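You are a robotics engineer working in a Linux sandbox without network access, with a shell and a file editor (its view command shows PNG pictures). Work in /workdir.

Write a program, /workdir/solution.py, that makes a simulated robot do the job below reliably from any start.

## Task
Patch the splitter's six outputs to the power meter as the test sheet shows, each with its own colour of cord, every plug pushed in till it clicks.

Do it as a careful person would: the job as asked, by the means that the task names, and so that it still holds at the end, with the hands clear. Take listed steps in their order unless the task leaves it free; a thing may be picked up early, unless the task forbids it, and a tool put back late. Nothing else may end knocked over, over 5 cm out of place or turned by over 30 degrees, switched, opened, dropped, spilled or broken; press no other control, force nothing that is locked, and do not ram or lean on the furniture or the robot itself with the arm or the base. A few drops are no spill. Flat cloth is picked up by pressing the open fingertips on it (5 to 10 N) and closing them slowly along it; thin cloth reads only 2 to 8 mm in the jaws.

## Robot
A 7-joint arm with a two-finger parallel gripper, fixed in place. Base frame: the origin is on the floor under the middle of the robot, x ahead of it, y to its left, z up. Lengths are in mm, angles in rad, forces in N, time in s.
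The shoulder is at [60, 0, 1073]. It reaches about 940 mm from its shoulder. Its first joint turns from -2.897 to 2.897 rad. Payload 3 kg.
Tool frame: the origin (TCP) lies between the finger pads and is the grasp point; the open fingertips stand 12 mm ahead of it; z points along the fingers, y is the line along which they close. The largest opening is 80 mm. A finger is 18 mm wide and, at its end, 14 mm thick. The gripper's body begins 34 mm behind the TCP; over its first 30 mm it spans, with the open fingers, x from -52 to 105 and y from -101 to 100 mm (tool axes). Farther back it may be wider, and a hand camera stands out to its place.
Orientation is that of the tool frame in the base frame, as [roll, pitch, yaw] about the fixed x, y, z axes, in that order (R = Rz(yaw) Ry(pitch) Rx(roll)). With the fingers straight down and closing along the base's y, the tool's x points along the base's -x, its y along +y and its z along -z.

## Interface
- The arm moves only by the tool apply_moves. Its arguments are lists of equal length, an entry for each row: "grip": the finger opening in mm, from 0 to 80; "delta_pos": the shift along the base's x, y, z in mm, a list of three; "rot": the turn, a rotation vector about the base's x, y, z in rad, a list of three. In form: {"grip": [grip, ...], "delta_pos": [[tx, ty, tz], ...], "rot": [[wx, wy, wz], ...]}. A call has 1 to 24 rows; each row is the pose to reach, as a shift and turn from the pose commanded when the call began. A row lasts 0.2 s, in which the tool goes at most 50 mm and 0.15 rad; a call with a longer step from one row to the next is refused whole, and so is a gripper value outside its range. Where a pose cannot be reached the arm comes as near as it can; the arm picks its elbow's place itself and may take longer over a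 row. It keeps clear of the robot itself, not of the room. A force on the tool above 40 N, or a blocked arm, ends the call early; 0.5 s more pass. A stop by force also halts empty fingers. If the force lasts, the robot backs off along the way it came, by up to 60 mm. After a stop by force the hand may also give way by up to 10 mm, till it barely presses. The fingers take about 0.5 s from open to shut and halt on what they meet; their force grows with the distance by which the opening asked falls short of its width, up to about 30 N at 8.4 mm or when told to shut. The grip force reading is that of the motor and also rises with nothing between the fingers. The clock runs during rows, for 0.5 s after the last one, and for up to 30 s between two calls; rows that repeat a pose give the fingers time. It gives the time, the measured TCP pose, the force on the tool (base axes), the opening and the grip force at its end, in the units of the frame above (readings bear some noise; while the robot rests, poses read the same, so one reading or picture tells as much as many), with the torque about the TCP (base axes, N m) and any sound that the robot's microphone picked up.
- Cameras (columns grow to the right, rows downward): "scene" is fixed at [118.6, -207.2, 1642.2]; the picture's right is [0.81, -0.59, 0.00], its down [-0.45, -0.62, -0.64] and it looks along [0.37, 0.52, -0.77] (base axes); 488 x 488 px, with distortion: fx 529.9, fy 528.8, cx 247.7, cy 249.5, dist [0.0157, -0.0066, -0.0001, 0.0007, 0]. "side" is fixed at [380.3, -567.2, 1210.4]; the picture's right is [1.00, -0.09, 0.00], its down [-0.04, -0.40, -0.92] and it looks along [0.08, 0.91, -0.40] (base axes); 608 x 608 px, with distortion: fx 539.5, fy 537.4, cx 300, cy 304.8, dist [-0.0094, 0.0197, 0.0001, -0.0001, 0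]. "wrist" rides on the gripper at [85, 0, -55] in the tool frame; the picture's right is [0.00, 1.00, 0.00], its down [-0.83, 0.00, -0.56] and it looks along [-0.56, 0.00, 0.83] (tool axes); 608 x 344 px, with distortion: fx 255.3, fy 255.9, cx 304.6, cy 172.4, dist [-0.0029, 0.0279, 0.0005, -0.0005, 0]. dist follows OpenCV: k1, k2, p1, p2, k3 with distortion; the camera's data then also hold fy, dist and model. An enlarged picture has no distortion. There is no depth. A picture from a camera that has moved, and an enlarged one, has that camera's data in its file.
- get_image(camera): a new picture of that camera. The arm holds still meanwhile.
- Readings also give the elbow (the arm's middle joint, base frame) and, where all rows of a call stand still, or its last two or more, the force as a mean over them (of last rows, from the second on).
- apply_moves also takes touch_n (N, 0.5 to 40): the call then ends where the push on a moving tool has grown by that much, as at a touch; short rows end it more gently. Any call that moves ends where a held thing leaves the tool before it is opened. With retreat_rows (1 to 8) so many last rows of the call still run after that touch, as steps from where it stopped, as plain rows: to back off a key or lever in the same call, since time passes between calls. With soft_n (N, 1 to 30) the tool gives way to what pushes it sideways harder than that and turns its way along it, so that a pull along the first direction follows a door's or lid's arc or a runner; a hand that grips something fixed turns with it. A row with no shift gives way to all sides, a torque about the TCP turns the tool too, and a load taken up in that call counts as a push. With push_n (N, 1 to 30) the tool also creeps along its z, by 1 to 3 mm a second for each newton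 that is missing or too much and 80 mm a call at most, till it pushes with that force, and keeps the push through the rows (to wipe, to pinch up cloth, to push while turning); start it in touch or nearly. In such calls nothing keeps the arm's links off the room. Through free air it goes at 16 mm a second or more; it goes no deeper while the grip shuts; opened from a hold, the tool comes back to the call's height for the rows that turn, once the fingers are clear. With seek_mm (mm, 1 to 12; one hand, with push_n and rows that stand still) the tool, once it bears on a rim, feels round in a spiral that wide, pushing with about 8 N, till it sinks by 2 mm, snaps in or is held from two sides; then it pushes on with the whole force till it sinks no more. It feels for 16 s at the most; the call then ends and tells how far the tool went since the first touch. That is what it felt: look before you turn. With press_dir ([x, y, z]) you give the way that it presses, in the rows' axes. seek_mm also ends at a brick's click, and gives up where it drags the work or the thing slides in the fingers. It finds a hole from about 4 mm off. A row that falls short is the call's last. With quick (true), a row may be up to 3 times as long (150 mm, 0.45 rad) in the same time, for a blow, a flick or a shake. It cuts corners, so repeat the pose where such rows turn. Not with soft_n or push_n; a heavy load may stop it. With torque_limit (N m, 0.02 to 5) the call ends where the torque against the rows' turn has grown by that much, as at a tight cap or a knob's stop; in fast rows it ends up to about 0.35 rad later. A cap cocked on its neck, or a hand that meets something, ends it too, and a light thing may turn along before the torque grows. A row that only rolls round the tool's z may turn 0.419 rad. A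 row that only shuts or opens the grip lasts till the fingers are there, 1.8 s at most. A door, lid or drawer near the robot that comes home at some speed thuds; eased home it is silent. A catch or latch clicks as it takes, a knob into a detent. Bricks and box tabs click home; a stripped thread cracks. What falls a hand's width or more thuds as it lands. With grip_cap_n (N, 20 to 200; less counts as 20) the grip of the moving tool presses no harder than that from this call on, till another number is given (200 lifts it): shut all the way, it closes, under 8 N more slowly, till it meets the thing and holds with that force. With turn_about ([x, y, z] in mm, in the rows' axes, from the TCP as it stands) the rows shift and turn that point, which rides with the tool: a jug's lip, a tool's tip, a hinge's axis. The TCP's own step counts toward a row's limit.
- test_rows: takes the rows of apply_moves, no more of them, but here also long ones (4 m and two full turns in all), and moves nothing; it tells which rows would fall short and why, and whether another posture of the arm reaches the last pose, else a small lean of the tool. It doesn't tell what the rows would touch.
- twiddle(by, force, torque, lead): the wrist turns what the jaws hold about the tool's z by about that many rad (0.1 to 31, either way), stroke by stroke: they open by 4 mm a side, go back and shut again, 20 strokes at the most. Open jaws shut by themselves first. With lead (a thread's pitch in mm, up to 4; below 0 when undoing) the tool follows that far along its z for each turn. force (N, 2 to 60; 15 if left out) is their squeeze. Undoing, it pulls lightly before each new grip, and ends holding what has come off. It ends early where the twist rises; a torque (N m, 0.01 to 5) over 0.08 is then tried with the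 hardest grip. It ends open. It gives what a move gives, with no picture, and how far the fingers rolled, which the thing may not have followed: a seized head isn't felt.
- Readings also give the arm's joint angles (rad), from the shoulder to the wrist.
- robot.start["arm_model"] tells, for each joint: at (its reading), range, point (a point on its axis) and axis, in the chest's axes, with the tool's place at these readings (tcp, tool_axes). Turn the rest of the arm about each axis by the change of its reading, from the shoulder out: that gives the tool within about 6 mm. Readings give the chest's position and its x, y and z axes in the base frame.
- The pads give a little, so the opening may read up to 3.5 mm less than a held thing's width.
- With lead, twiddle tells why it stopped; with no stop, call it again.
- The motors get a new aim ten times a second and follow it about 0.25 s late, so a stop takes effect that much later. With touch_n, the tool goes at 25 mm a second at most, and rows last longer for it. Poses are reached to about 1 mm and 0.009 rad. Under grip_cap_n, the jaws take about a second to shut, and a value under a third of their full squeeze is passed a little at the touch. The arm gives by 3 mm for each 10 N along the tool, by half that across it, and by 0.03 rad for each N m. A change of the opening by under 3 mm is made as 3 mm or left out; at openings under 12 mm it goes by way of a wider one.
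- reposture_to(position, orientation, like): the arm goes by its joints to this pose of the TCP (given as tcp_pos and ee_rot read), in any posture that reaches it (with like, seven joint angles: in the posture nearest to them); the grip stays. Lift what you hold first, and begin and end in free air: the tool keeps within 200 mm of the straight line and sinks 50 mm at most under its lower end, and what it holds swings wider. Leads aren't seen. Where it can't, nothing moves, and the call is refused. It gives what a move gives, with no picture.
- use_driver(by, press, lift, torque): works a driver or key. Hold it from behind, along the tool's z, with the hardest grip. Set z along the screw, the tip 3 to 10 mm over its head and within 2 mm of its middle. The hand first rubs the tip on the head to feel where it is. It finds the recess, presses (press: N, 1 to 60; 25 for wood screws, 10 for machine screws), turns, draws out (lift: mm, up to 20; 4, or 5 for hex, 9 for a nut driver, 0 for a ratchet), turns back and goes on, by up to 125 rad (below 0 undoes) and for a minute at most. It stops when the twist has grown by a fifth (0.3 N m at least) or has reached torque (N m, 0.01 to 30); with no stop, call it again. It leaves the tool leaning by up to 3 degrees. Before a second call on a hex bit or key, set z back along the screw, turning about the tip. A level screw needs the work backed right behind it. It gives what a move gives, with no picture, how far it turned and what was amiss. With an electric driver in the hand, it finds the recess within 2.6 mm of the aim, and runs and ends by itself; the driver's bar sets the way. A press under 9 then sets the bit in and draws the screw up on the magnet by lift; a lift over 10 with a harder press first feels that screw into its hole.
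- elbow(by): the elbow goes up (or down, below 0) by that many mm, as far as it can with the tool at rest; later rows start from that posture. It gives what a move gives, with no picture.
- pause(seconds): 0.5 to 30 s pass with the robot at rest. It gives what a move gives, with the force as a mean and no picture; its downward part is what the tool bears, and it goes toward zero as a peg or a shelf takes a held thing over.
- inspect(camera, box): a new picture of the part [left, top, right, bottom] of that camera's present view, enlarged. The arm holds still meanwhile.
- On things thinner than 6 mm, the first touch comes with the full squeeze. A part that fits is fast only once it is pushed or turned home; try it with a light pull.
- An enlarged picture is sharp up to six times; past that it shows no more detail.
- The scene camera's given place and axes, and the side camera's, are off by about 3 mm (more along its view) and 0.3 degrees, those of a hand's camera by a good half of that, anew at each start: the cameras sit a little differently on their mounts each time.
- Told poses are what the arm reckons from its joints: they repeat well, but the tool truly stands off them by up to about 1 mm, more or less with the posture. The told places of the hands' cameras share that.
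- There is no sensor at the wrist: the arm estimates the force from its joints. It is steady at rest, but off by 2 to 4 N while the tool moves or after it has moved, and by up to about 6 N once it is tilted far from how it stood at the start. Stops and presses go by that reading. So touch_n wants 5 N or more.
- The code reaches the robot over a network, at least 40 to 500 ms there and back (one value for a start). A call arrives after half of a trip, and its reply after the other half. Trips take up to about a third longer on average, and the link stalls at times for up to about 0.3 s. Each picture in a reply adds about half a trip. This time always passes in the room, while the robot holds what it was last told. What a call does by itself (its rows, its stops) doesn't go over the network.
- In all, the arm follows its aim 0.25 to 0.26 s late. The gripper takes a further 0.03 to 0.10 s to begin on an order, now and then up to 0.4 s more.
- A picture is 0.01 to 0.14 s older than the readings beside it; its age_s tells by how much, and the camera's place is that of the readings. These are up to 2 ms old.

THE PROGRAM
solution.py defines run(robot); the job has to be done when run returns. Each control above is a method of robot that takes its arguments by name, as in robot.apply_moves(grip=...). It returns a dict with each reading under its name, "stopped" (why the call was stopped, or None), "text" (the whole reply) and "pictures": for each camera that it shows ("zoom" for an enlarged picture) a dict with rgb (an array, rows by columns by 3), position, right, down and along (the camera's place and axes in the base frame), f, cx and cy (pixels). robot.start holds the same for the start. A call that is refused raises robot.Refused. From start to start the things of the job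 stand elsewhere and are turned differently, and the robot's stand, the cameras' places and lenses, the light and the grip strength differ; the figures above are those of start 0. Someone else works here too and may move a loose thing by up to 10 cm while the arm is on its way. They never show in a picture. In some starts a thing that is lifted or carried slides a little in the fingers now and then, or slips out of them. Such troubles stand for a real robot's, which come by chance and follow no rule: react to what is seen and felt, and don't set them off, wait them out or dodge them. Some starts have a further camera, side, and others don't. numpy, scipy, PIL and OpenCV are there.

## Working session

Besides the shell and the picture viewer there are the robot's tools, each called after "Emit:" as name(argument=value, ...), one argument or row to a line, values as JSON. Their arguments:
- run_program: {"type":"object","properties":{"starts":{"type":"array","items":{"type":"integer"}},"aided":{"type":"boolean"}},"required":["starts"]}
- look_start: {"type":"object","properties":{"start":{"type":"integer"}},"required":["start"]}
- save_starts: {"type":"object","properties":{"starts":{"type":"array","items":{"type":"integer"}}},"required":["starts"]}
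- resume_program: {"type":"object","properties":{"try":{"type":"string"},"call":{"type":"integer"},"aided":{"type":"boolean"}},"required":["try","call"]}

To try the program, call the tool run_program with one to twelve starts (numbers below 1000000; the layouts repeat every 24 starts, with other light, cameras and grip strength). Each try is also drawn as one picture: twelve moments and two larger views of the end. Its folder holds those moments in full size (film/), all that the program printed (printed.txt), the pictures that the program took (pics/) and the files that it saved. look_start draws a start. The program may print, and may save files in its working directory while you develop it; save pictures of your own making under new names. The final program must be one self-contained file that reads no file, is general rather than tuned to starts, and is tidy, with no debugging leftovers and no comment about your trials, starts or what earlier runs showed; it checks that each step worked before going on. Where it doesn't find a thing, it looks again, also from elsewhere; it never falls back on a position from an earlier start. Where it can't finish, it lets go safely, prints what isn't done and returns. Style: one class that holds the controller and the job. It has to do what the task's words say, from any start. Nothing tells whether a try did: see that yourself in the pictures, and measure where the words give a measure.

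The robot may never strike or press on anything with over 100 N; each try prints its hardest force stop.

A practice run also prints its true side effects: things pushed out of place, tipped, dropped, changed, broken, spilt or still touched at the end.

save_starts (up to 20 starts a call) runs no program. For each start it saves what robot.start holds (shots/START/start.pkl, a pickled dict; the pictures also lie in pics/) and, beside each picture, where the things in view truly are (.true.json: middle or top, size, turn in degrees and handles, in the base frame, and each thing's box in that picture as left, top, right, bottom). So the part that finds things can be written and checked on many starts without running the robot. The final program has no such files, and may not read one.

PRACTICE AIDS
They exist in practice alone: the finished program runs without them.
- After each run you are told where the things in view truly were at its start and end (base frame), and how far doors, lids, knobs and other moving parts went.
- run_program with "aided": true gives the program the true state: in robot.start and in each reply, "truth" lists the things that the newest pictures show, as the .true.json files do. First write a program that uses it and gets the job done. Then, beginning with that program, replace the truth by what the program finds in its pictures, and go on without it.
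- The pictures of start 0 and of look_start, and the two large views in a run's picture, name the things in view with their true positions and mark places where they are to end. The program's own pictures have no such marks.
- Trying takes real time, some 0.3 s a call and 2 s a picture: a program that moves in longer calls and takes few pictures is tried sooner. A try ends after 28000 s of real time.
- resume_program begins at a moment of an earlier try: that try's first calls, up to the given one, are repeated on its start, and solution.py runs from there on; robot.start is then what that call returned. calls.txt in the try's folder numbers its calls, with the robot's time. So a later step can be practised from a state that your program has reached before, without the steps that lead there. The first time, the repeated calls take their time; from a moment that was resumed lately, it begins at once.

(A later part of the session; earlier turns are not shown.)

View /workdir/v/a.png

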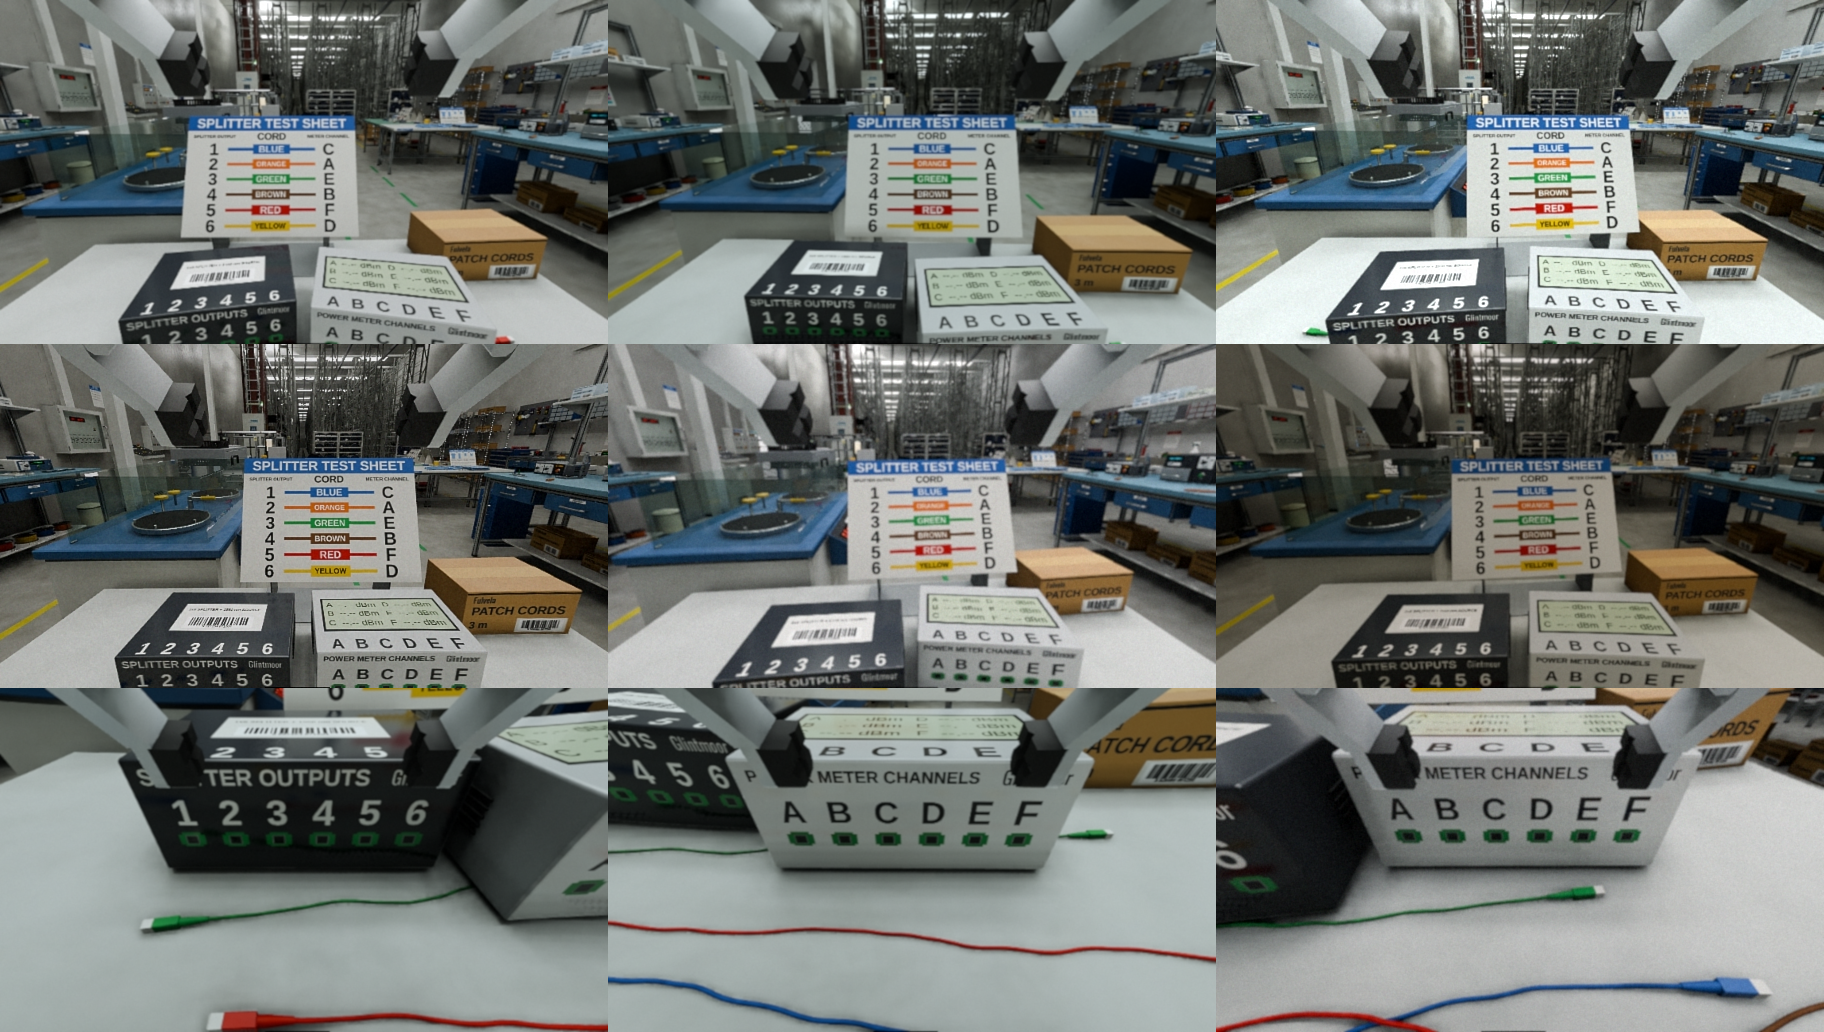

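```bash
cd /workdir && wc -l main.py && sed -n 1,420p main.py
```

```text
1068 main.py
"""Patch the splitter's six outputs to the power meter as the test sheet shows.

Everything is seen with the wrist camera. The hand's attitude is a heading (the way the fingers
lean, with the camera trailing) and a lean from the vertical. Units are mm, rad and N.
"""
from types import SimpleNamespace

import cv2
import numpy as np
from scipy.ndimage import map_coordinates
from scipy.optimize import linear_sum_assignment, minimize
from scipy.spatial.transform import Rotation

UP = np.array([0.0, 0.0, 1.0])


class Patcher:
    # The splitter and the meter.
    BOX_WIDTH, BOX_DEPTH, BOX_HEIGHT = 260.0, 170.0, 111.0
    PITCH, SOCKET_HEIGHT, SOCKET_DEPTH = 38.0, 42.0, 7.7
    PROUD_LIMIT = 15.0      # how far a box may stand ahead of its neighbour before the hand meets it
    NUDGE_LIMIT = 42.0      # how far a box's middle may be moved to make room

    # The cords: hue in degrees, its tolerance, and the chroma of a plug against the table.
    COLOURS = {'red': (3, 8, 0.70), 'orange': (23, 8, 0.80), 'brown': (24, 10, 0.33),
               'yellow': (44, 9, 0.62), 'green': (133, 25, 0.40), 'blue': (215, 25, 0.50)}
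    PLUG_HALF_LENGTH, PLUG_AXIS = 25.0, 4.0
    CORD_SPAN = 520.0

    # The hand and the arm.
    LEAN = np.radians(27)   # the camera clears the table and the hand clears a box's upper edge
    CAMERA = np.array([85.0, 0.0, -55.0])
    CAMERA_PITCH = np.radians(34)
    PAD_EDGE, PAD_WIDTH = np.array([7.8, 0.0, 11.2]), 17.8
    FACE_LEAN = np.radians(15)
    OPENING = 20.0
    OVER_CORDS = 3.7        # fingertips this far above the table pass over a cord
    TRAVEL_HEIGHT, CARRY_HEIGHT = 140.0, 90.0
    STIFFNESS = 2.4
    SHOULDER = np.array([60.0, 0.0, 1073.0])
    WRIST_REACH = 700.0

    def __init__(self, robot):
        self.robot = robot
        self.note(robot.start)
        self.grip = 80.0
        self.gains = None           # white balance
        self.mount = np.zeros(3)    # error of the camera's place, in the tool frame
        self.table = None
        self.boxes = []             # the splitter, then the meter
        self.sheet = {}             # colour -> (splitter socket, meter socket)
        self.loose = []             # plugs last seen lying on the table
        self.plugged = set()        # (colour, index of the box)
        self.area = None            # outline of the table that is known to bear things
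        self.hull = self.hand_points()

    # ------------------------------------------------------------------ geometry

    @staticmethod
    def ahead(heading):
        return np.stack([np.cos(heading), np.sin(heading), np.zeros_like(heading)], -1)

    @staticmethod
    def right(heading):
        return np.stack([np.sin(heading), -np.cos(heading), np.zeros_like(heading)], -1)

    @staticmethod
    def wrap(angle, low=-np.pi):
        return (angle - low) % (2 * np.pi) + low

    @staticmethod
    def attitude(heading, lean):
        return Rotation.from_euler('xyz', [np.pi, lean, heading + np.pi])

    @staticmethod
    def tip_drop(lean):
        """How far the fingers' lowest edge lies below the TCP."""
        return 12 * np.cos(lean) + 9 * abs(np.sin(lean))

    def azimuth(self, point):
        return np.arctan2(point[1] - self.SHOULDER[1], point[0] - self.SHOULDER[0])

    def radius(self, point):
        return np.linalg.norm((point - self.SHOULDER)[:2])

    def at_height(self, point, height):
        return np.array([point[0], point[1], self.table + height])

    def socket(self, box, index):
        return box.centre + self.right(box.heading) * self.PITCH * (index - 2.5)

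    def work_heading(self):
        return np.arctan2(*sum(self.ahead(box.heading) for box in self.boxes)[1::-1])

    def work_point(self, back, across):
        """A point of the table, that far in front of the boxes and to the right of their middle."""
        heading = self.work_heading()
        middle = (self.boxes[0].centre + self.boxes[1].centre) / 2
        return self.at_height(middle - self.ahead(heading) * back + self.right(heading) * across, 0)

    @staticmethod
    def hand_points():
        """Points on the outline of the fingers, the hand, its camera and the wrist (tool frame)."""
        points = [(x, y, z) for x in (-9, 9) for y, z in ((-24, 12), (24, 12), (-36, -30), (36, -30))]
        for y in np.linspace(-101, 101, 15):
            taper = 7 if abs(y) > 95 else 0
            points += [(side * (x - taper), y, z) for side in (-1, 1)
                       for x, z in ((18, -34), (28, -60), (31, -100))]
        points += [(x, y, z) for y in (-15, 15) for x, z in ((-52, -43), (-52, -83), (89, -34), (106, -59))]
        for angle in np.linspace(0, 2 * np.pi, 12, endpoint=False):
            points += [(r * np.cos(angle), r * np.sin(angle), z) for r, z in ((48, -115), (100, -190))]
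        return np.array(points, float)

    def box_gap(self, points):
        """Level distance of points from the boxes; the strip beside the boxes counts as taken too."""
        gaps = []
        for box, outward in zip(self.boxes, (-1, 1)):
            offset = points - box.centre
            front = -offset @ self.ahead(box.heading)
            across = offset @ self.right(box.heading) * outward
            beside = np.abs(across) - self.BOX_WIDTH / 2
            gaps.append(np.where(beside > 0, np.hypot(beside, np.maximum(front, 0)), front))
            gaps.append(np.where(across > 0, front + 35, np.inf))
        return np.min(gaps, axis=0)

    def clearance(self, pos, heading, lean):
        """The least distance between the boxes and the hand in that pose."""
        points = pos + self.attitude(heading, lean).apply(self.hull)
        low = points[points[:, 2] < self.table + self.BOX_HEIGHT + 3]
        return self.box_gap(low).min() if len(low) else np.inf

    def in_reach(self, pos, heading, lean):
        """Whether the wrist can stand where that pose needs it."""
        axis = self.attitude(heading, lean).apply(UP)
        flange = pos - 207 * axis - self.SHOULDER
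        wrist = np.hypot(flange @ axis, np.linalg.norm(np.cross(flange, axis)) - 88)
        turn = self.wrap(heading - self.azimuth(pos), np.radians(-125))
        return wrist < self.WRIST_REACH and self.radius(pos) > 220 and turn < np.radians(170)

    # ------------------------------------------------------------------ moving

    def note(self, reply):
        self.reply = reply
        self.pos = np.array(reply['tcp_pos'], float)
        self.rot = Rotation.from_euler('xyz', reply['ee_rot'])
        self.force = np.array(reply['force'], float)
        _, left, along = self.rot.as_matrix().T
        self.heading = np.arctan2(-left[0], left[1])
        self.lean = np.arctan2(along @ self.ahead(self.heading), -along[2])

    def rows(self, shifts, turns=None, **options):
        shifts = np.array(shifts, float)
        turns = np.zeros_like(shifts) if turns is None else np.array(turns)
        self.note(self.robot.apply_moves(grip=[self.grip] * len(shifts), delta_pos=shifts.tolist(),
                                         rot=turns.tolist(), **options))

    def turn_between(self, start, start_heading, end, end_heading):
        """The change of heading between two poses, the way round that the wrist allows."""
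        low = np.radians(-160)
        swing = self.wrap(self.azimuth(end) - self.azimuth(start))
        return (swing + self.wrap(end_heading - self.azimuth(end), low)
                - self.wrap(start_heading - self.azimuth(start), low))

    def move(self, pos, heading=None, lean=None, step=45.0, **options):
        """Go in a straight line; tells whether the hand got there."""
        heading = self.heading if heading is None else heading
        lean = self.lean if lean is None else lean
        start, start_heading, start_lean = self.pos, self.heading, self.lean
        turn = self.turn_between(start, start_heading, pos, heading)
        count = int(max(np.linalg.norm(pos - start) / step, np.hypot(turn, lean - start_lean) / 0.13)) + 1
        shares = np.append(np.arange(1, count + 1) / count, 1)
        for part in np.array_split(shares, (len(shares) + 19) // 20):
            places = start + np.outer(part, pos - start)
            turns = [(self.attitude(start_heading + share * turn, start_lean + share * (lean - start_lean))
                      * self.rot.inv()).as_rotvec() for share in part]
            aim = Rotation.from_rotvec(turns[-1]) * self.rot
            self.rows(places - self.pos, turns, **options)
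            if (self.reply['stopped'] or np.linalg.norm(places[-1] - self.pos) > 4
                    or (aim * self.rot.inv()).magnitude() > 0.02):
                return False
        return True

    def settle(self, pos, heading, lean, tolerance=0.6):
        """Go there and work off what is left of the error."""
        for _ in range(4):
            if not self.move(pos, heading, lean, step=25) and self.reply['stopped']:
                return False
            if np.abs(pos - self.pos).max() <= tolerance:
                break
        return np.linalg.norm(pos - self.pos) < 2.5

    def drag(self, pos, heading=None, lean=None):
        """Move with a cord in tow; gives up if it pulls back or the plug is lost."""
        heading = self.heading if heading is None else heading
        lean = self.lean if lean is None else lean
        rest = self.force
        for _ in range(3):
            if self.move(pos, heading, lean, step=20, touch_n=8):
                return True
            if not self.reply['stopped'] or 'force' not in self.reply['stopped']:
                return False
            if np.linalg.norm(self.force - rest) > 6:
                return False
        return False

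        self.grip = opening
        self.rows(np.zeros((4, 3)))
        return self.reply['grip_width']

    def rise(self):
        """Go straight up till the hand is above the boxes."""
        if self.table is not None and self.pos[2] < self.table + self.TRAVEL_HEIGHT - 5:
            self.move(self.at_height(self.pos, self.TRAVEL_HEIGHT))

    def reposture(self, heading):
        """Unwind the arm above the middle of the work, ready for that heading."""
        self.rise()
        home = self.work_point(200, 0) + UP * 280
        home[:2] = self.SHOULDER[:2] + 430 * self.ahead(self.azimuth(home))[:2]
        self.move(home)
        turn = self.wrap(heading - self.azimuth(home), np.radians(-160))
        like = [self.azimuth(home) - 0.4 * turn, 0.3, 0.4 * turn, 2.2, 0.0, 0.7, -0.85 * turn]
        try:
            self.note(self.robot.reposture_to(position=home.tolist(), like=like, orientation=self.attitude(
                heading, np.radians(10)).as_euler('xyz').tolist()))
        except self.robot.Refused:
            pass

    def travel(self, pos, heading, lean):
        """Take the empty hand to a pose above the boxes."""
        self.rise()
        if self.move(pos, heading, lean) or self.move(pos, heading, lean):
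            return True
        if len(self.boxes) < 2:
            return False
        self.reposture(heading)
        return self.move(pos, heading, lean)

    def can_follow(self, poses):
        """Whether the arm gets through these poses (position, heading, lean) from its posture."""
        pos, heading, lean = self.pos, self.heading, self.lean
        shifts, turns = [], []
        for end, end_heading, end_lean in poses:
            turn = self.turn_between(pos, heading, end, end_heading)
            for share in (0.5, 1.0):
                shifts.append((pos + share * (end - pos) - self.pos).tolist())
                turns.append((self.attitude(heading + share * turn, lean + share * (end_lean - lean))
                              * self.rot.inv()).as_rotvec().tolist())
            pos, heading, lean = end, end_heading, end_lean
        answer = self.robot.test_rows(grip=[self.grip] * len(shifts), delta_pos=shifts, rot=turns)
        return 'would fall short' not in answer

    def come_over(self, pos, heading, lean, then=()):
        """Stand above a pose, in a posture that reaches it and the poses after it."""
        above = self.at_height(pos, self.TRAVEL_HEIGHT)
        path = [(pos, heading, lean), *then]
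        if self.travel(above, heading, lean) and self.can_follow(path):
            return True
        self.reposture(heading)
        return self.move(above, heading, lean) and self.can_follow(path)

    def lower(self, pos, heading, lean, lift=0.0):
        """Bring the fingertips down on the table, or to that far above it; returns their height."""
        floor = self.tip_drop(lean)
        self.move(self.at_height(pos, floor + 16), heading, lean, step=30)
        self.settle(self.at_height(pos, floor + 11), heading, lean, 0.8)
        if lift:
            self.move(self.at_height(pos, floor + lift), heading, lean, step=2, touch_n=6)
        else:
            self.move(self.at_height(pos, floor - 5), heading, lean, step=2, touch_n=5)
        return self.pos[2] - floor - self.table

    # ------------------------------------------------------------------ pictures

    def picture(self, box=None):
        """A white-balanced picture of the wrist camera, or of a part of its view, with its geometry."""
        if box is None:
            data = self.robot.get_image(camera='wrist')['pictures']['wrist']
        else:
            data = self.robot.inspect(camera='wrist', box=[int(edge) for edge in box])['pictures']['zoom']
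        return self.develop(data)

    def develop(self, data):
        rgb = np.asarray(data['rgb'], np.float32)
        grey = rgb.mean(2)
        plain = (grey >= np.percentile(grey, 55)) & (np.ptp(rgb, axis=2) < 0.25 * grey) & (rgb.max(2) < 250)
        white = np.median(rgb[plain], axis=0) if plain.any() else np.full(3, grey.max())
        gains = white.mean() / white if self.gains is None else self.gains
        u, _, v = np.linalg.svd(np.array([data['right'], data['down'], data['along']], float))
        return SimpleNamespace(
            rgb=rgb * np.float32(gains * 180 / white.mean()), gains=gains, axes=u @ v,
            eye=np.array(data['position'], float) + self.rot.apply(self.mount),
            matrix=np.array([[data['f'], 0, data['cx']], [0, data.get('fy', data['f']), data['cy']], [0, 0, 1.0]]),
            dist=np.array(data.get('dist', np.zeros(5)), float))

    @staticmethod
    def project(view, points):
        local = (points - view.eye) @ view.axes.T
        depth = np.maximum(local[..., 2], 1.0)
        x, y = local[..., 0] / depth, local[..., 1] / depth
        k1, k2, p1, p2, _ = view.dist
        square = np.minimum(x * x + y * y, 2.5)
        scale = 1 + k1 * square + k2 * square ** 2
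        u = x * scale + 2 * p1 * x * y + p2 * (square + 2 * x * x)
        v = y * scale + 2 * p2 * x * y + p1 * (square + 2 * y * y)
        return np.stack([u, v], -1) * np.diag(view.matrix)[:2] + view.matrix[:2, 2]

    @staticmethod
    def rays(view, pixels):
        flat = cv2.undistortPoints(np.array(pixels, float).reshape(-1, 1, 2), view.matrix, view.dist)[:, 0]
        return np.c_[flat, np.ones(len(flat))] @ view.axes

    @staticmethod
    def sample(image, pixels):
        return map_coordinates(image, [pixels[..., 1], pixels[..., 0]], order=1)

    def rectify(self, view, image, origin, across, down, size):
        """Resample an image of the view on a plane grid of size (columns, rows)."""
        columns, rows = np.meshgrid(np.arange(size[0]), np.arange(size[1]))
        pixels = self.project(view, origin + columns[..., None] * across + rows[..., None] * down)
        return cv2.remap(image, pixels.astype(np.float32), None, cv2.INTER_LINEAR)

    def aim_at(self, point, height, heading, opening=80.0):
        """Put the camera that far above a point, or as near as it gets, and take a picture."""
        reach = np.clip(self.radius(point) - 20, 270, 650)
        eye = self.SHOULDER + self.ahead(self.azimuth(point)) * reach
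        eye[2] = point[2] + height
        lean = np.arctan2((point - eye) @ self.ahead(heading), height) - self.CAMERA_PITCH + np.radians(6)
        lean = max(lean, np.radians(-30))
        self.grip = opening
        self.travel(eye - self.attitude(heading, lean).apply(self.CAMERA), heading, lean)
        return self.picture()

    def calibrate_mount(self):
        """Find how the camera sits on its mount from how it sees the shut pads against the table."""
        self.aim_at(self.work_point(230, 0), 250, self.work_heading(), opening=0.0)
        view = self.picture([244, 215, 366, 285])
        edge = self.pos + self.rot.apply(self.PAD_EDGE)
        across, down, along = view.axes
        grey = self.rectify(view, view.rgb.mean(2), edge - 15 * across - 5 * down, across / 10, down / 10, (301, 141))
        by_row, by_column = np.gradient(cv2.GaussianBlur(grey, (0, 0), 1.5))

        def peak(profile):
            weights = np.maximum(profile - 0.5 * profile.max(), 0)
            weights[abs(np.arange(len(profile)) - profile.argmax()) > 5] = 0
            return np.average(np.arange(len(profile)), weights=weights)

        top = peak(np.median(-by_row[:90, 100:200], axis=1))
        band = by_column[int(top) + 36:int(top) + 57].mean(0)
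        left, right = peak(-band[:150]), 150 + peak(band[150:])
        sight = edge - view.eye + across * ((left + right) / 2 - 150) / 10 + down * (top - 50) / 10
        error = edge - sight * self.PAD_WIDTH / ((right - left) / 10) - view.eye
        print('pads', np.round([top, left, right], 1), 'mount', self.rot.inv().apply(error).round(2))
        if np.linalg.norm(error) < 7:
            self.mount = self.rot.inv().apply(error)
            for box in self.boxes:
                box.centre = box.centre + self.attitude(box.heading, self.FACE_LEAN).apply(self.mount)
            self.table = np.mean([box.centre[2] for box in self.boxes]) - self.SOCKET_HEIGHT
        print('table', round(self.table, 2))

    # ------------------------------------------------------------------ the boxes

    @staticmethod
    def greenness(view):
        red, green, blue = view.rgb.transpose(2, 0, 1)
        return np.clip(green - np.maximum(red, blue), -3, 40)

    def fit_row(self, view, centre, heading, free_height=False):
        """Fit the six green socket frames to a picture, beginning at a guess."""
        across, up = (grid.ravel() for grid in np.meshgrid(np.arange(-14.5, 15), np.arange(-10.5, 11)))
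        frame = ((abs(across) < 11) & (abs(up) < 5)) | ((abs(across) < 8) & (abs(up) < 7.5))
        frame &= (abs(across) > 5.5) | (abs(up) > 5)
        weights = np.tile(frame / frame.sum() - ~frame / (~frame).sum(), 6) / 6
        across = (across + self.PITCH * (np.arange(6)[:, None] - 2.5)).ravel()
        up = np.tile(up, 6)
        green = self.greenness(view)
        guess = np.array([centre[0], centre[1], 100 * heading, centre[2]])[:4 if free_height else 3]
        scale = view.matrix[0, 0] / np.linalg.norm(centre - view.eye)

        def place(values):
            return np.array([values[0], values[1], values[3] if free_height else centre[2]])

        def misfit(values):
            points = place(values) + np.outer(across, self.right(values[2] / 100)) + np.outer(up, UP)
            return -weights @ self.sample(image, self.project(view, points))

        for blur in (3.0, 0.6):
            image = cv2.GaussianBlur(green, (0, 0), max(blur * scale, 0.6))
            simplex = np.vstack([guess, guess + np.eye(len(guess)) * blur * 1.5])
            result = minimize(misfit, guess, method='Nelder-Mead',
                              options={'initial_simplex': simplex, 'xatol': 0.03, 'fatol': 0.003})
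            guess = result.x
        box = SimpleNamespace(centre=place(guess), heading=guess[2] / 100, score=-result.fun)
        between = np.array([self.socket(box, index + 0.5) for index in range(5)])
        box.light = np.median(self.sample(view.rgb.mean(2), self.project(view, between)))
        return box

    def find_rows(self, view):
        """Rows of six sockets in a picture; their pitch gives their distance."""
        green = self.greenness(view)
        spots = cv2.GaussianBlur(green, (0, 0), 2.5) - cv2.GaussianBlur(green, (0, 0), 6)
        rows, columns = np.nonzero(spots == cv2.dilate(spots, np.ones((7, 7), np.uint8)))
        strongest = np.argsort(-spots[rows, columns])[:150]
        rays = self.rays(view, np.c_[columns, rows][strongest])
        rays = rays[rays[:, 2] < -0.2]
        rays /= -rays[:, 2:]
        first, last = (index.ravel() for index in np.indices((len(rays), len(rays))))
        span = rays[last] - rays[first]
        drop = 5 * self.PITCH / np.maximum(np.linalg.norm(span, axis=1), 1e-6)
        heading = np.arctan2(span[:, 0], -span[:, 1])
        centre = view.eye + (rays[first] + rays[last]) / 2 * drop[:, None]
        facing = np.sum((centre - view.eye) * self.ahead(heading), 1)
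        keep = (drop > 120) & (drop < 650) & (facing > 0.25 * drop)
        if self.table is not None:
            keep &= abs(centre[:, 2] - self.table - self.SOCKET_HEIGHT) < 0.12 * drop
        centre, heading = centre[keep], heading[keep]
        stations = self.PITCH * np.arange(-3, 3.1, 0.5)[:, None] + np.outer(np.arange(13) % 2, [-6, 0, 6])
        points = centre[:, None, None] + stations[None, :, :, None] * self.right(heading)[:, None, None]
        level = self.sample(cv2.GaussianBlur(green, (0, 0), 1.2), self.project(view, points)).mean(2)
```

```bash
cd /workdir && sed -n 420,800p main.py
```

```text
        level = self.sample(cv2.GaussianBlur(green, (0, 0), 1.2), self.project(view, points)).mean(2)
        contrast = np.sqrt(np.maximum(level[:, 1::2] - np.maximum(level[:, :-1:2], level[:, 2::2]), 0))
        score = contrast.mean(1) + np.sort(contrast, 1)[:, 1]
        found = []
        for index in np.argsort(-score)[:12]:
            if score[index] > 3.5 and all(self.rows_apart(view, centre[index], box.centre) for box in found):
                found.append(self.fit_row(view, centre[index], heading[index], free_height=True))
        return [box for box in found if box.score > 3]

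    @staticmethod
    def rows_apart(view, one, other):
        """Whether two row centres lie on clearly different lines of sight."""
        one, other = one - view.eye, other - view.eye
        return np.linalg.norm(np.cross(one, other)) / np.linalg.norm(one) > 130

    def face_view(self, box):
        """A close picture of a box's front."""
        self.grip = 80.0
        self.travel(box.centre - self.ahead(box.heading) * 85 + UP * 100, box.heading, self.FACE_LEAN)
        return self.picture()

    def measure_box(self, guess, free_height=False):
        """Measure a box from close by; None if its sockets are not there."""
        view = self.face_view(guess)
        guesses = [guess, *self.find_rows(view)]
        if not free_height:
            guesses = [SimpleNamespace(centre=np.append(box.centre[:2], guess.centre[2]), heading=box.heading)
                       for box in guesses]
        fits = [self.fit_row(view, box.centre, box.heading, free_height) for box in guesses
                if np.linalg.norm(box.centre - guess.centre) < 150]
        box = max(fits, key=lambda fit: fit.score)
        box.view = view
        return box if box.score > 7 else None

    def locate_boxes(self):
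        """Look round from above for the two boxes, beginning where the scene camera points."""
        scene = self.robot.start['pictures']['scene']
        drop = scene['position'][2] - (self.SHOULDER[2] - 300)
        middle = self.azimuth(np.array(scene['position']) - np.array(scene['along']) * drop / scene['along'][2])
        found = []
        for offset, reach in ((0, 400), (0.35, 330), (-0.35, 330), (0, 500), (0.9, 400), (-0.9, 400)):
            start, swing = self.azimuth(self.pos), self.wrap(middle + offset - self.azimuth(self.pos))
            for share in np.linspace(0, 1, int(abs(swing) / 0.7) + 2)[1:]:
                azimuth = start + share * swing
                self.move(self.SHOULDER + self.ahead(azimuth) * reach + UP * 50, azimuth, 0.0)
            view = self.picture()
            if self.gains is None:
                self.gains = view.gains
            for guess in self.find_rows(view):
                if any(np.linalg.norm(guess.centre - box.centre) < 200 for box in found):
                    continue
                box = self.measure_box(guess, free_height=True)
                if box is not None:
                    found.append(box)
                    self.table = np.mean([box.centre[2] for box in found]) - self.SOCKET_HEIGHT
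            if len(found) >= 2:
                self.boxes = sorted(sorted(found, key=lambda box: -box.score)[:2], key=lambda box: box.light)
                for box in self.boxes:
                    box.origin = self.box_middle(box)
                    print('box', box.centre.round(1), np.degrees(box.heading).round(1), round(box.score, 1))
                return
        raise RuntimeError('the splitter and the meter were not found')

    def update_box(self, box, fit):
        box.centre, box.heading = fit.centre, fit.heading

    def box_middle(self, box):
        return box.centre + self.ahead(box.heading) * self.BOX_DEPTH / 2

    def proudness(self, box, neighbour):
        """How far the neighbour stands ahead of a box's front, within the hand's width of its sockets."""
        front = neighbour.centre + np.outer(np.linspace(-0.5, 0.5, 66) * self.BOX_WIDTH,
                                            self.right(neighbour.heading)) - box.centre
        near = abs(front @ self.right(box.heading)) < 2.5 * self.PITCH + 106
        return np.max(-front[near] @ self.ahead(box.heading), initial=-np.inf)

    def plan_nudge(self, box, neighbour):
        """Where to push a box's front, and how far, to line it up with the least shift of its middle."""
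        inward = np.sign((neighbour.centre - box.centre) @ self.right(box.heading))
        plans = []
        for across in inward * self.PITCH * np.arange(-1, 4):
            arm = self.right(box.heading) * across
            for push in np.arange(3.0, 70.0, 2.0):
                heading = box.heading + push * across / (134 ** 2 + across ** 2)
                moved = SimpleNamespace(heading=heading, centre=(
                    box.centre + arm + self.ahead(box.heading) * push - self.right(heading) * across))
                shift = np.linalg.norm(self.box_middle(moved) - box.origin)
                proud = max(self.proudness(neighbour, moved), self.proudness(moved, neighbour))
                if shift < self.NUDGE_LIMIT:
                    plans.append((10 * max(proud - self.PROUD_LIMIT + 4, 0) + shift, across, push))
        return min(plans)[1:] if plans else None

    def make_room(self):
        """Ease a box back where it would keep the hand from its neighbour's inner sockets."""
        for _ in range(3):
            box, neighbour = max((self.boxes, self.boxes[::-1]), key=lambda pair: self.proudness(*pair[::-1]))
            proud = self.proudness(neighbour, box)
            plan = self.plan_nudge(box, neighbour) if proud > self.PROUD_LIMIT else None
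            print('proud', round(proud, 1), plan, np.linalg.norm(self.box_middle(box) - box.origin).round(1))
            if plan is None:
                return
            across, push = plan
            forward = self.ahead(box.heading)
            touch = box.centre + self.right(box.heading) * across - forward * 14 + UP * 22
            self.grip = 0.0
            if not self.come_over(touch - forward * 30, box.heading, self.LEAN):
                return
            self.move(touch - forward * 30)
            self.move(touch + forward * 5, step=3, touch_n=5)
            self.move(self.pos + forward * (push + 7), step=2, touch_n=32)
            self.move(self.pos - forward * 40)
            guess = SimpleNamespace(centre=box.centre + forward * push / 2, heading=box.heading)
            fit = self.measure_box(guess)
            if fit is None:
                raise RuntimeError('a box was lost from sight')
            self.update_box(box, fit)

    # ------------------------------------------------------------------ the test sheet

    def read_sheet(self):
        self.grip = 80.0
        self.travel(self.work_point(210, 0) + UP * 430, self.work_heading(), np.radians(40))
        self.picture()
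        self.sheet = {'blue': (0, 2), 'orange': (1, 0), 'green': (2, 4), 'brown': (3, 1), 'red': (4, 5),
                      'yellow': (5, 3)}

    # ------------------------------------------------------------------ cords on the table

    def tints(self, rgb):
        """How well each pixel, given against the table's white, matches each colour of cord."""
        red, green, blue = np.moveaxis(rgb, -1, 0)
        hue = np.degrees(np.arctan2(0.866 * (green - blue), red - (green + blue) / 2))
        chroma = np.ptp(rgb, axis=-1)
        tints = {colour: np.minimum(chroma / full, 1) * np.exp(-0.5 * (((hue - mid + 180) % 360 - 180) / width) ** 2)
                 for colour, (mid, width, full) in self.COLOURS.items()}
        bright = np.clip((chroma / np.maximum(1.03 - rgb.min(-1), 0.05) - 0.62) / 0.25, 0, 1)
        tints['orange'] *= bright
        tints['brown'] *= 1 - bright
        return tints

    def open_view(self, view):
        """Mask of the picture that the fingers, the boxes and the seated plugs leave free."""
        half = self.reply['grip_width'] / 2
        solids = [self.pos + self.rot.apply([(x, side * (half + y), z) for x in (-12, 12) for y, z in (
            (-2, 14), (17, 14), (-2, -30), (30, -30))]) for side in (-1, 1)]
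        for box in self.boxes:
            solids.append(np.array([self.at_height(
                box.centre + self.right(box.heading) * side * (self.BOX_WIDTH / 2 + 2) + self.ahead(box.heading) * deep,
                high) for side in (-1, 1) for deep in (-2, self.BOX_DEPTH) for high in (8, self.BOX_HEIGHT + 2)]))
        for colour, index in self.plugged:
            box = self.boxes[index]
            solids.append(np.array([
                self.socket(box, self.sheet[colour][index]) + self.right(box.heading) * side
                - self.ahead(box.heading) * out + UP * high for side in (-8, 8) for out in (0, 42) for high in (-7, 7)]))
        mask = np.ones(view.rgb.shape[:2], np.uint8)
        for solid in solids:
            corners = np.clip(self.project(view, solid), -5000, 5000).astype(np.int32)
            cv2.fillConvexPoly(mask, cv2.convexHull(corners), 0)
        return mask.astype(np.float32)

    def chart(self, view, centre, half):
        """A plan of the table round a point, a pixel to the millimetre, sorted by colour of cord."""
        origin = self.at_height(centre - half, self.PLUG_AXIS)
        grid = (origin, np.eye(3)[0], np.eye(3)[1], (2 * half, 2 * half))
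        seen = self.rectify(view, self.open_view(view), *grid) > 0.99
        rgb = cv2.GaussianBlur(self.rectify(view, view.rgb, *grid), (0, 0), 0.6)
        grey = np.where(seen, rgb.mean(2), 180)
        white = cv2.medianBlur(np.clip(grey * 0.8, 30, 255).astype(np.uint8), 35) / np.float32(0.8)
        rgb = np.where(seen[..., None], rgb / white[..., None], 1).astype(np.float32)
        tints = self.tints(rgb)
        wires = np.max(list(tints.values()), axis=0) > 0.25
        return SimpleNamespace(origin=origin, eye=view.eye, rgb=rgb, seen=seen, white=white, tints=tints, wires=wires)

    def read_chart(self, chart, layer, points):
        return self.sample(layer.astype(np.float32, copy=False), (points - chart.origin)[..., :2])

    def match_plug(self, chart, colour, centre, heading):
        """Match a plug's coloured outline near a point; returns the likeness and the best centre."""
        forward, right = self.ahead(heading), self.right(heading)
        sight = (centre - chart.eye) / (chart.eye[2] - centre[2])
        slant = np.array([sight @ forward, sight @ right])
        template = np.zeros((4 * 23, 4 * 67), np.uint8)
        for outline, half_height in ((((-3, 4.5), (17, 4.5)), 4), (((-25, 2), (-3, 3.5)), 1), (((-40, 1.5), (-25, 1.5)), 0)):
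            corners = [np.array([along + 35.5, side * wide + 11.5]) + level * half_height * slant
                       for along, wide in outline for side in (-1, 1) for level in (-1, 1)]
            cv2.fillConvexPoly(template, cv2.convexHull(np.round(np.array(corners) * 4 - 0.5).astype(np.int32)), 255)
        template = cv2.GaussianBlur(cv2.resize(template, (67, 23), interpolation=cv2.INTER_AREA) / np.float32(255),
                                    (0, 0), 0.9)
        corner = centre - forward * 51 - right * 16 - chart.origin
        patch = cv2.warpAffine(chart.tints[colour], np.c_[forward[:2], right[:2], corner[:2]], (99, 33),
                               flags=cv2.INTER_LINEAR | cv2.WARP_INVERSE_MAP)
        likeness = np.nan_to_num(cv2.matchTemplate(patch, template, cv2.TM_CCOEFF_NORMED))
        row, column = np.unravel_index(likeness.argmax(), likeness.shape)
        return likeness[row, column], centre + forward * (column - 16) + right * (row - 5)

    def find_plugs(self, chart):
        """The plugs that lie in a chart."""
        plugs = []
        for colour, tint in chart.tints.items():
            solid = cv2.GaussianBlur(tint, (0, 0), 3.5)
            rows, columns = np.nonzero((solid > 0.4) & (solid == cv2.dilate(solid, np.ones((19, 19), np.uint8))))
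            for index in np.argsort(-solid[rows, columns])[:14]:
                centre = chart.origin + [columns[index], rows[index], 0]
                heading = 0.0
                for turns in (np.arange(0, 360, 10), np.arange(-6, 7, 2), (-1, 0, 1)):
                    fits = [(*self.match_plug(chart, colour, centre, heading + turn), heading + turn)
                            for turn in np.radians(turns)]
                    likeness, centre, heading = max(fits, key=lambda fit: fit[0])
                plug = SimpleNamespace(colour=colour, centre=centre, heading=self.wrap(heading), likeness=likeness)
                body = self.read_chart(chart, tint, self.patch(centre, heading, (0, 14), (0, 2))).mean()
                nose = self.read_chart(chart, tint, self.patch(centre, heading, (21, 26), (0, 2))).mean()
                around = self.patch(centre, heading, (-22, 26), (0, 7))
                if (likeness > 0.68 and body > 0.4 and nose < 0.6 * body
                        and self.read_chart(chart, chart.seen, around).mean() > 0.9
                        and self.read_chart(chart, chart.white, around).mean() > 90):
                    plugs.append(plug)
        return self.distinct(plugs)

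    def patch(self, centre, heading, along, across):
        """Points a millimetre apart within a range along a line and a range on both sides of it."""
        sides = np.arange(across[0], across[1] + 0.5)
        along, across = np.meshgrid(np.arange(along[0], along[1] + 0.5), np.append(-sides[::-1], sides))
        return centre + along[..., None] * self.ahead(heading) + across[..., None] * self.right(heading)

    def distinct(self, plugs):
        """The best sighting of each plug, and no more plugs of a colour than are loose."""
        kept = []
        for plug in sorted(plugs, key=lambda plug: -plug.likeness):
            alike = [other for other in kept if other.colour == plug.colour]
            if (len(alike) < len(self.open_ends(plug.colour))
                    and all(np.linalg.norm(plug.centre - other.centre) > 25 for other in alike)
                    and all(np.linalg.norm(plug.centre - other.centre) > 6 for other in kept)):
                kept.append(plug)
        return kept

    def open_ends(self, colour):
        return [index for index in (0, 1) if (colour, index) not in self.plugged]

    def trace(self, chart, plug, length=200):
        """Follow a cord from its plug: (distance, point, heading towards the plug) every 5 mm."""
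        tint = cv2.GaussianBlur(chart.tints[plug.colour], (0, 0), 0.8)
        points = plug.centre - np.outer(np.arange(5, 26, 5), self.ahead(plug.heading))
        paths, headings, scores = points[None], np.full((1, 5), plug.heading), np.zeros(1)
        bends = np.radians(np.arange(-18, 19, 6))
        for _ in range(5, length // 5):
            heading = (headings[:, -1:] + bends).ravel()
            parent = np.repeat(np.arange(len(paths)), len(bends))
            point = paths[parent, -1] - 5 * self.ahead(heading)
            score = (scores[:, None] - 1.5 * bends ** 2).ravel() + self.read_chart(chart, tint, point)
            order = np.argsort(-score)
            cells = np.round(np.c_[point[order, :2], heading[order] * 8])
            best = order[np.sort(np.unique(cells, axis=0, return_index=True)[1])[:80]]
            paths = np.concatenate([paths[parent[best]], point[best, None]], 1)
            headings, scores = np.c_[headings[parent[best]], heading[best]], score[best]
        support = self.read_chart(chart, tint, paths[0]) > 0.12
        count = np.cumsum(np.where(support, 1, -1)).argmax() + 1
        smooth = np.convolve(np.pad(headings[0], (1, 2), mode='edge'), np.ones(4) / 4, 'valid')
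        return [(5.0 * (index + 1), paths[0, index], smooth[index]) for index in range(count)]

    def survey(self, close=False):
        """Look over the table in front of the boxes for loose plugs."""
        if close:
            stations = [(back, across) for back in (90, 260) for across in (-390, -130, 130, 390)]
        else:
            stations = [(170, across) for across in (-270, 0, 270)]
        plugs = []
        for back, across in stations:
            point = self.work_point(back, across)
            view = self.aim_at(point, 250 if close else 350, self.work_heading() + (0.4 if close else 0))
            plugs += self.find_plugs(self.chart(view, point, 260 if close else 340))
        self.loose = self.distinct(plugs)
        if self.area is None:
            corners = [self.socket(box, index) for box in self.boxes for index in (-1, 6)]
            corners += [self.work_point(230, across) for across in (-200, 200)] + [plug.centre for plug in self.loose]
            self.area = cv2.convexHull(np.float32(corners)[:, :2].copy())
        print('survey', [(plug.colour, *plug.centre[:2].round().tolist(), round(np.degrees(plug.heading)),
                          round(float(plug.likeness), 2)) for plug in self.loose])

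    def examine(self, expected):
        """Look closely at a plug; returns it with its surroundings, or None if it is not there."""
        chart = self.chart(self.aim_at(expected.centre, 250, self.work_heading()), expected.centre, 240)
        plugs = self.find_plugs(chart)
        elsewhere = [plug for plug in self.loose if plug is not expected
                     and self.read_chart(chart, chart.seen, self.patch(plug.centre, plug.heading, (-50, 50), (0, 30))).min() < 0.5
                     and all(other.colour != plug.colour or np.linalg.norm(other.centre - plug.centre) > 60
                             for other in plugs)]
        self.loose = self.distinct(plugs + elsewhere)
        alike = [plug for plug in plugs if plug.colour == expected.colour and any(plug is kept for kept in self.loose)]
        if not alike:
            return None
        plug = min(alike, key=lambda plug: np.linalg.norm(plug.centre - expected.centre))
        if np.linalg.norm(plug.centre - expected.centre) > 45:
            return None
        plug.chart, plug.cord = chart, self.trace(chart, plug)
        plug.others = self.foreign(chart, plug)
        plug.neighbours = [other for other in self.loose if other is not plug]
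        return plug

    def foreign(self, chart, plug):
        """The chart's cords and plugs, less this plug and the start of its cord."""
        own = np.zeros(chart.wires.shape, np.uint8)
        line = np.array([plug.centre] + [point for _, point, _ in plug.cord])
        cv2.polylines(own, [np.round(line - chart.origin)[:, :2].astype(np.int32)], False, 1, 7)
        body = self.patch(plug.centre, plug.heading, (-18, 22), (0, 7)).reshape(-1, 3)
        cv2.fillConvexPoly(own, cv2.convexHull(np.round(body - chart.origin)[:, :2].astype(np.int32)), 1)
        return (chart.wires & (own == 0)).astype(np.float32)

    # ------------------------------------------------------------------ freeing a plug

    def clutter(self, plug, centre, heading, along, across):
        """Area of other cords within a patch on each side of a line."""
        values = self.read_chart(plug.chart, plug.others, self.patch(centre, heading, along, across))
        return values[:len(values) // 2].sum(), values[len(values) // 2:].sum()

    def meets_plug(self, plug, centre, heading):
        """Whether the fingers or the camera would come down on another plug."""
        for other in plug.neighbours:
            offset = other.centre + np.outer(np.arange(-20, 26, 5), self.ahead(other.heading)) - centre
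            along, across = offset @ self.ahead(heading), abs(offset @ self.right(heading))
            if np.any((along > -12) & (along < 18) & (across < 29)) or np.any((abs(along + 97) < 20) & (across < 19)):
                return True
        return False

    def accessible(self, point, heading, lean=LEAN, margin=5.0):
        pos = self.at_height(point, self.tip_drop(lean))
        return self.in_reach(pos, heading, lean) and self.clearance(pos, heading, lean) > margin

    def is_crossed(self, plug):
        """Whether another cord runs over or under the plug's body."""
        return min(self.clutter(plug, plug.centre, plug.heading, (-12, 26), (8, 12))) > 5

    def is_crowded(self, plug):
        return sum(self.clutter(plug, plug.centre, plug.heading, (-10, 8), (8, 25))) > 6

    def choose_hold(self, plug):
        """The best place to take a plug or its cord for laying it elsewhere."""
        holds = []
        options = [(-3.0, plug.centre + self.ahead(plug.heading) * 3, plug.heading)] + plug.cord[2:22]
        for distance, point, heading in options:
            if distance < 0:
                cost = 70 if self.is_crossed(plug) else 0
            else:
                cost = 20 + distance / 3 + min(6 * sum(self.clutter(plug, point, heading, (-9, 7), (3, 23))), 90)
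            for facing, lean, extra in ((heading, self.LEAN, 0), (heading + np.pi, np.radians(8), 30)):
                if self.accessible(point, facing, lean):
                    holds.append(SimpleNamespace(
                        distance=distance, point=point, heading=facing, lean=lean, along=heading,
                        cost=cost + extra + 80 * self.meets_plug(plug, point, facing)))
        return min(holds, key=lambda hold: hold.cost, default=None)

    def choose_spot(self, plug, hold):
        """A clear place and heading for a plug, which the hand reaches both to lay and to take it."""
        chart = plug.chart
        room = cv2.distanceTransform((chart.seen & (plug.others == 0)).astype(np.uint8), cv2.DIST_L2, 3)
        shifts = np.stack(np.meshgrid(np.arange(-160, 161, 10), np.arange(-160, 161, 10), 0), -1).reshape(-1, 3)
        anchors = [self.socket(self.boxes[index], self.sheet[colour][index])
                   for colour, index in self.plugged if colour == plug.colour]
        spots = []
        for heading in self.work_heading() + np.radians(np.arange(-90, 91, 15)):
            turn = self.wrap(heading - hold.along)
            outline = np.array([self.ahead(heading) * along + self.right(heading) * across
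                                for along in (-14, -3, 8, 20, 30) for across in (-20, -10, 0, 10, 20)])
            free = self.read_chart(chart, room, (plug.centre + shifts)[:, None] + outline).min(1)
            pull = shifts @ self.ahead(hold.along)
            costs = (np.linalg.norm(shifts, axis=1) / 4 + np.maximum(pull, 0) / 2 + 25 * abs(turn)
                     + 12 * np.maximum(12 - free, 0) + 100 * (free < 3) + 60 * (np.linalg.norm(shifts, axis=1) < 35))
            spots += [(cost, plug.centre + shift, heading, turn) for cost, shift in zip(costs, shifts)]
        for _, centre, heading, turn in sorted(spots, key=lambda spot: spot[0]):
            hand = centre - self.ahead(heading) * hold.distance
            if (cv2.pointPolygonTest(self.area, (centre[0], centre[1]), True) > 0 and self.radius(centre) < 790
                    and all(np.linalg.norm(centre - anchor) < self.CORD_SPAN for anchor in anchors)
                    and self.box_gap(centre[None])[0] > 95 and self.accessible(centre, heading, margin=20)
                    and self.accessible(hand, hold.heading + turn, hold.lean, 10)):
                return hand, hold.heading + turn
        return None

    def relay(self, plug, hold):
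        """Lay a plug in a clear place."""
        spot = self.choose_spot(plug, hold)
        if spot is None:
            return False
```

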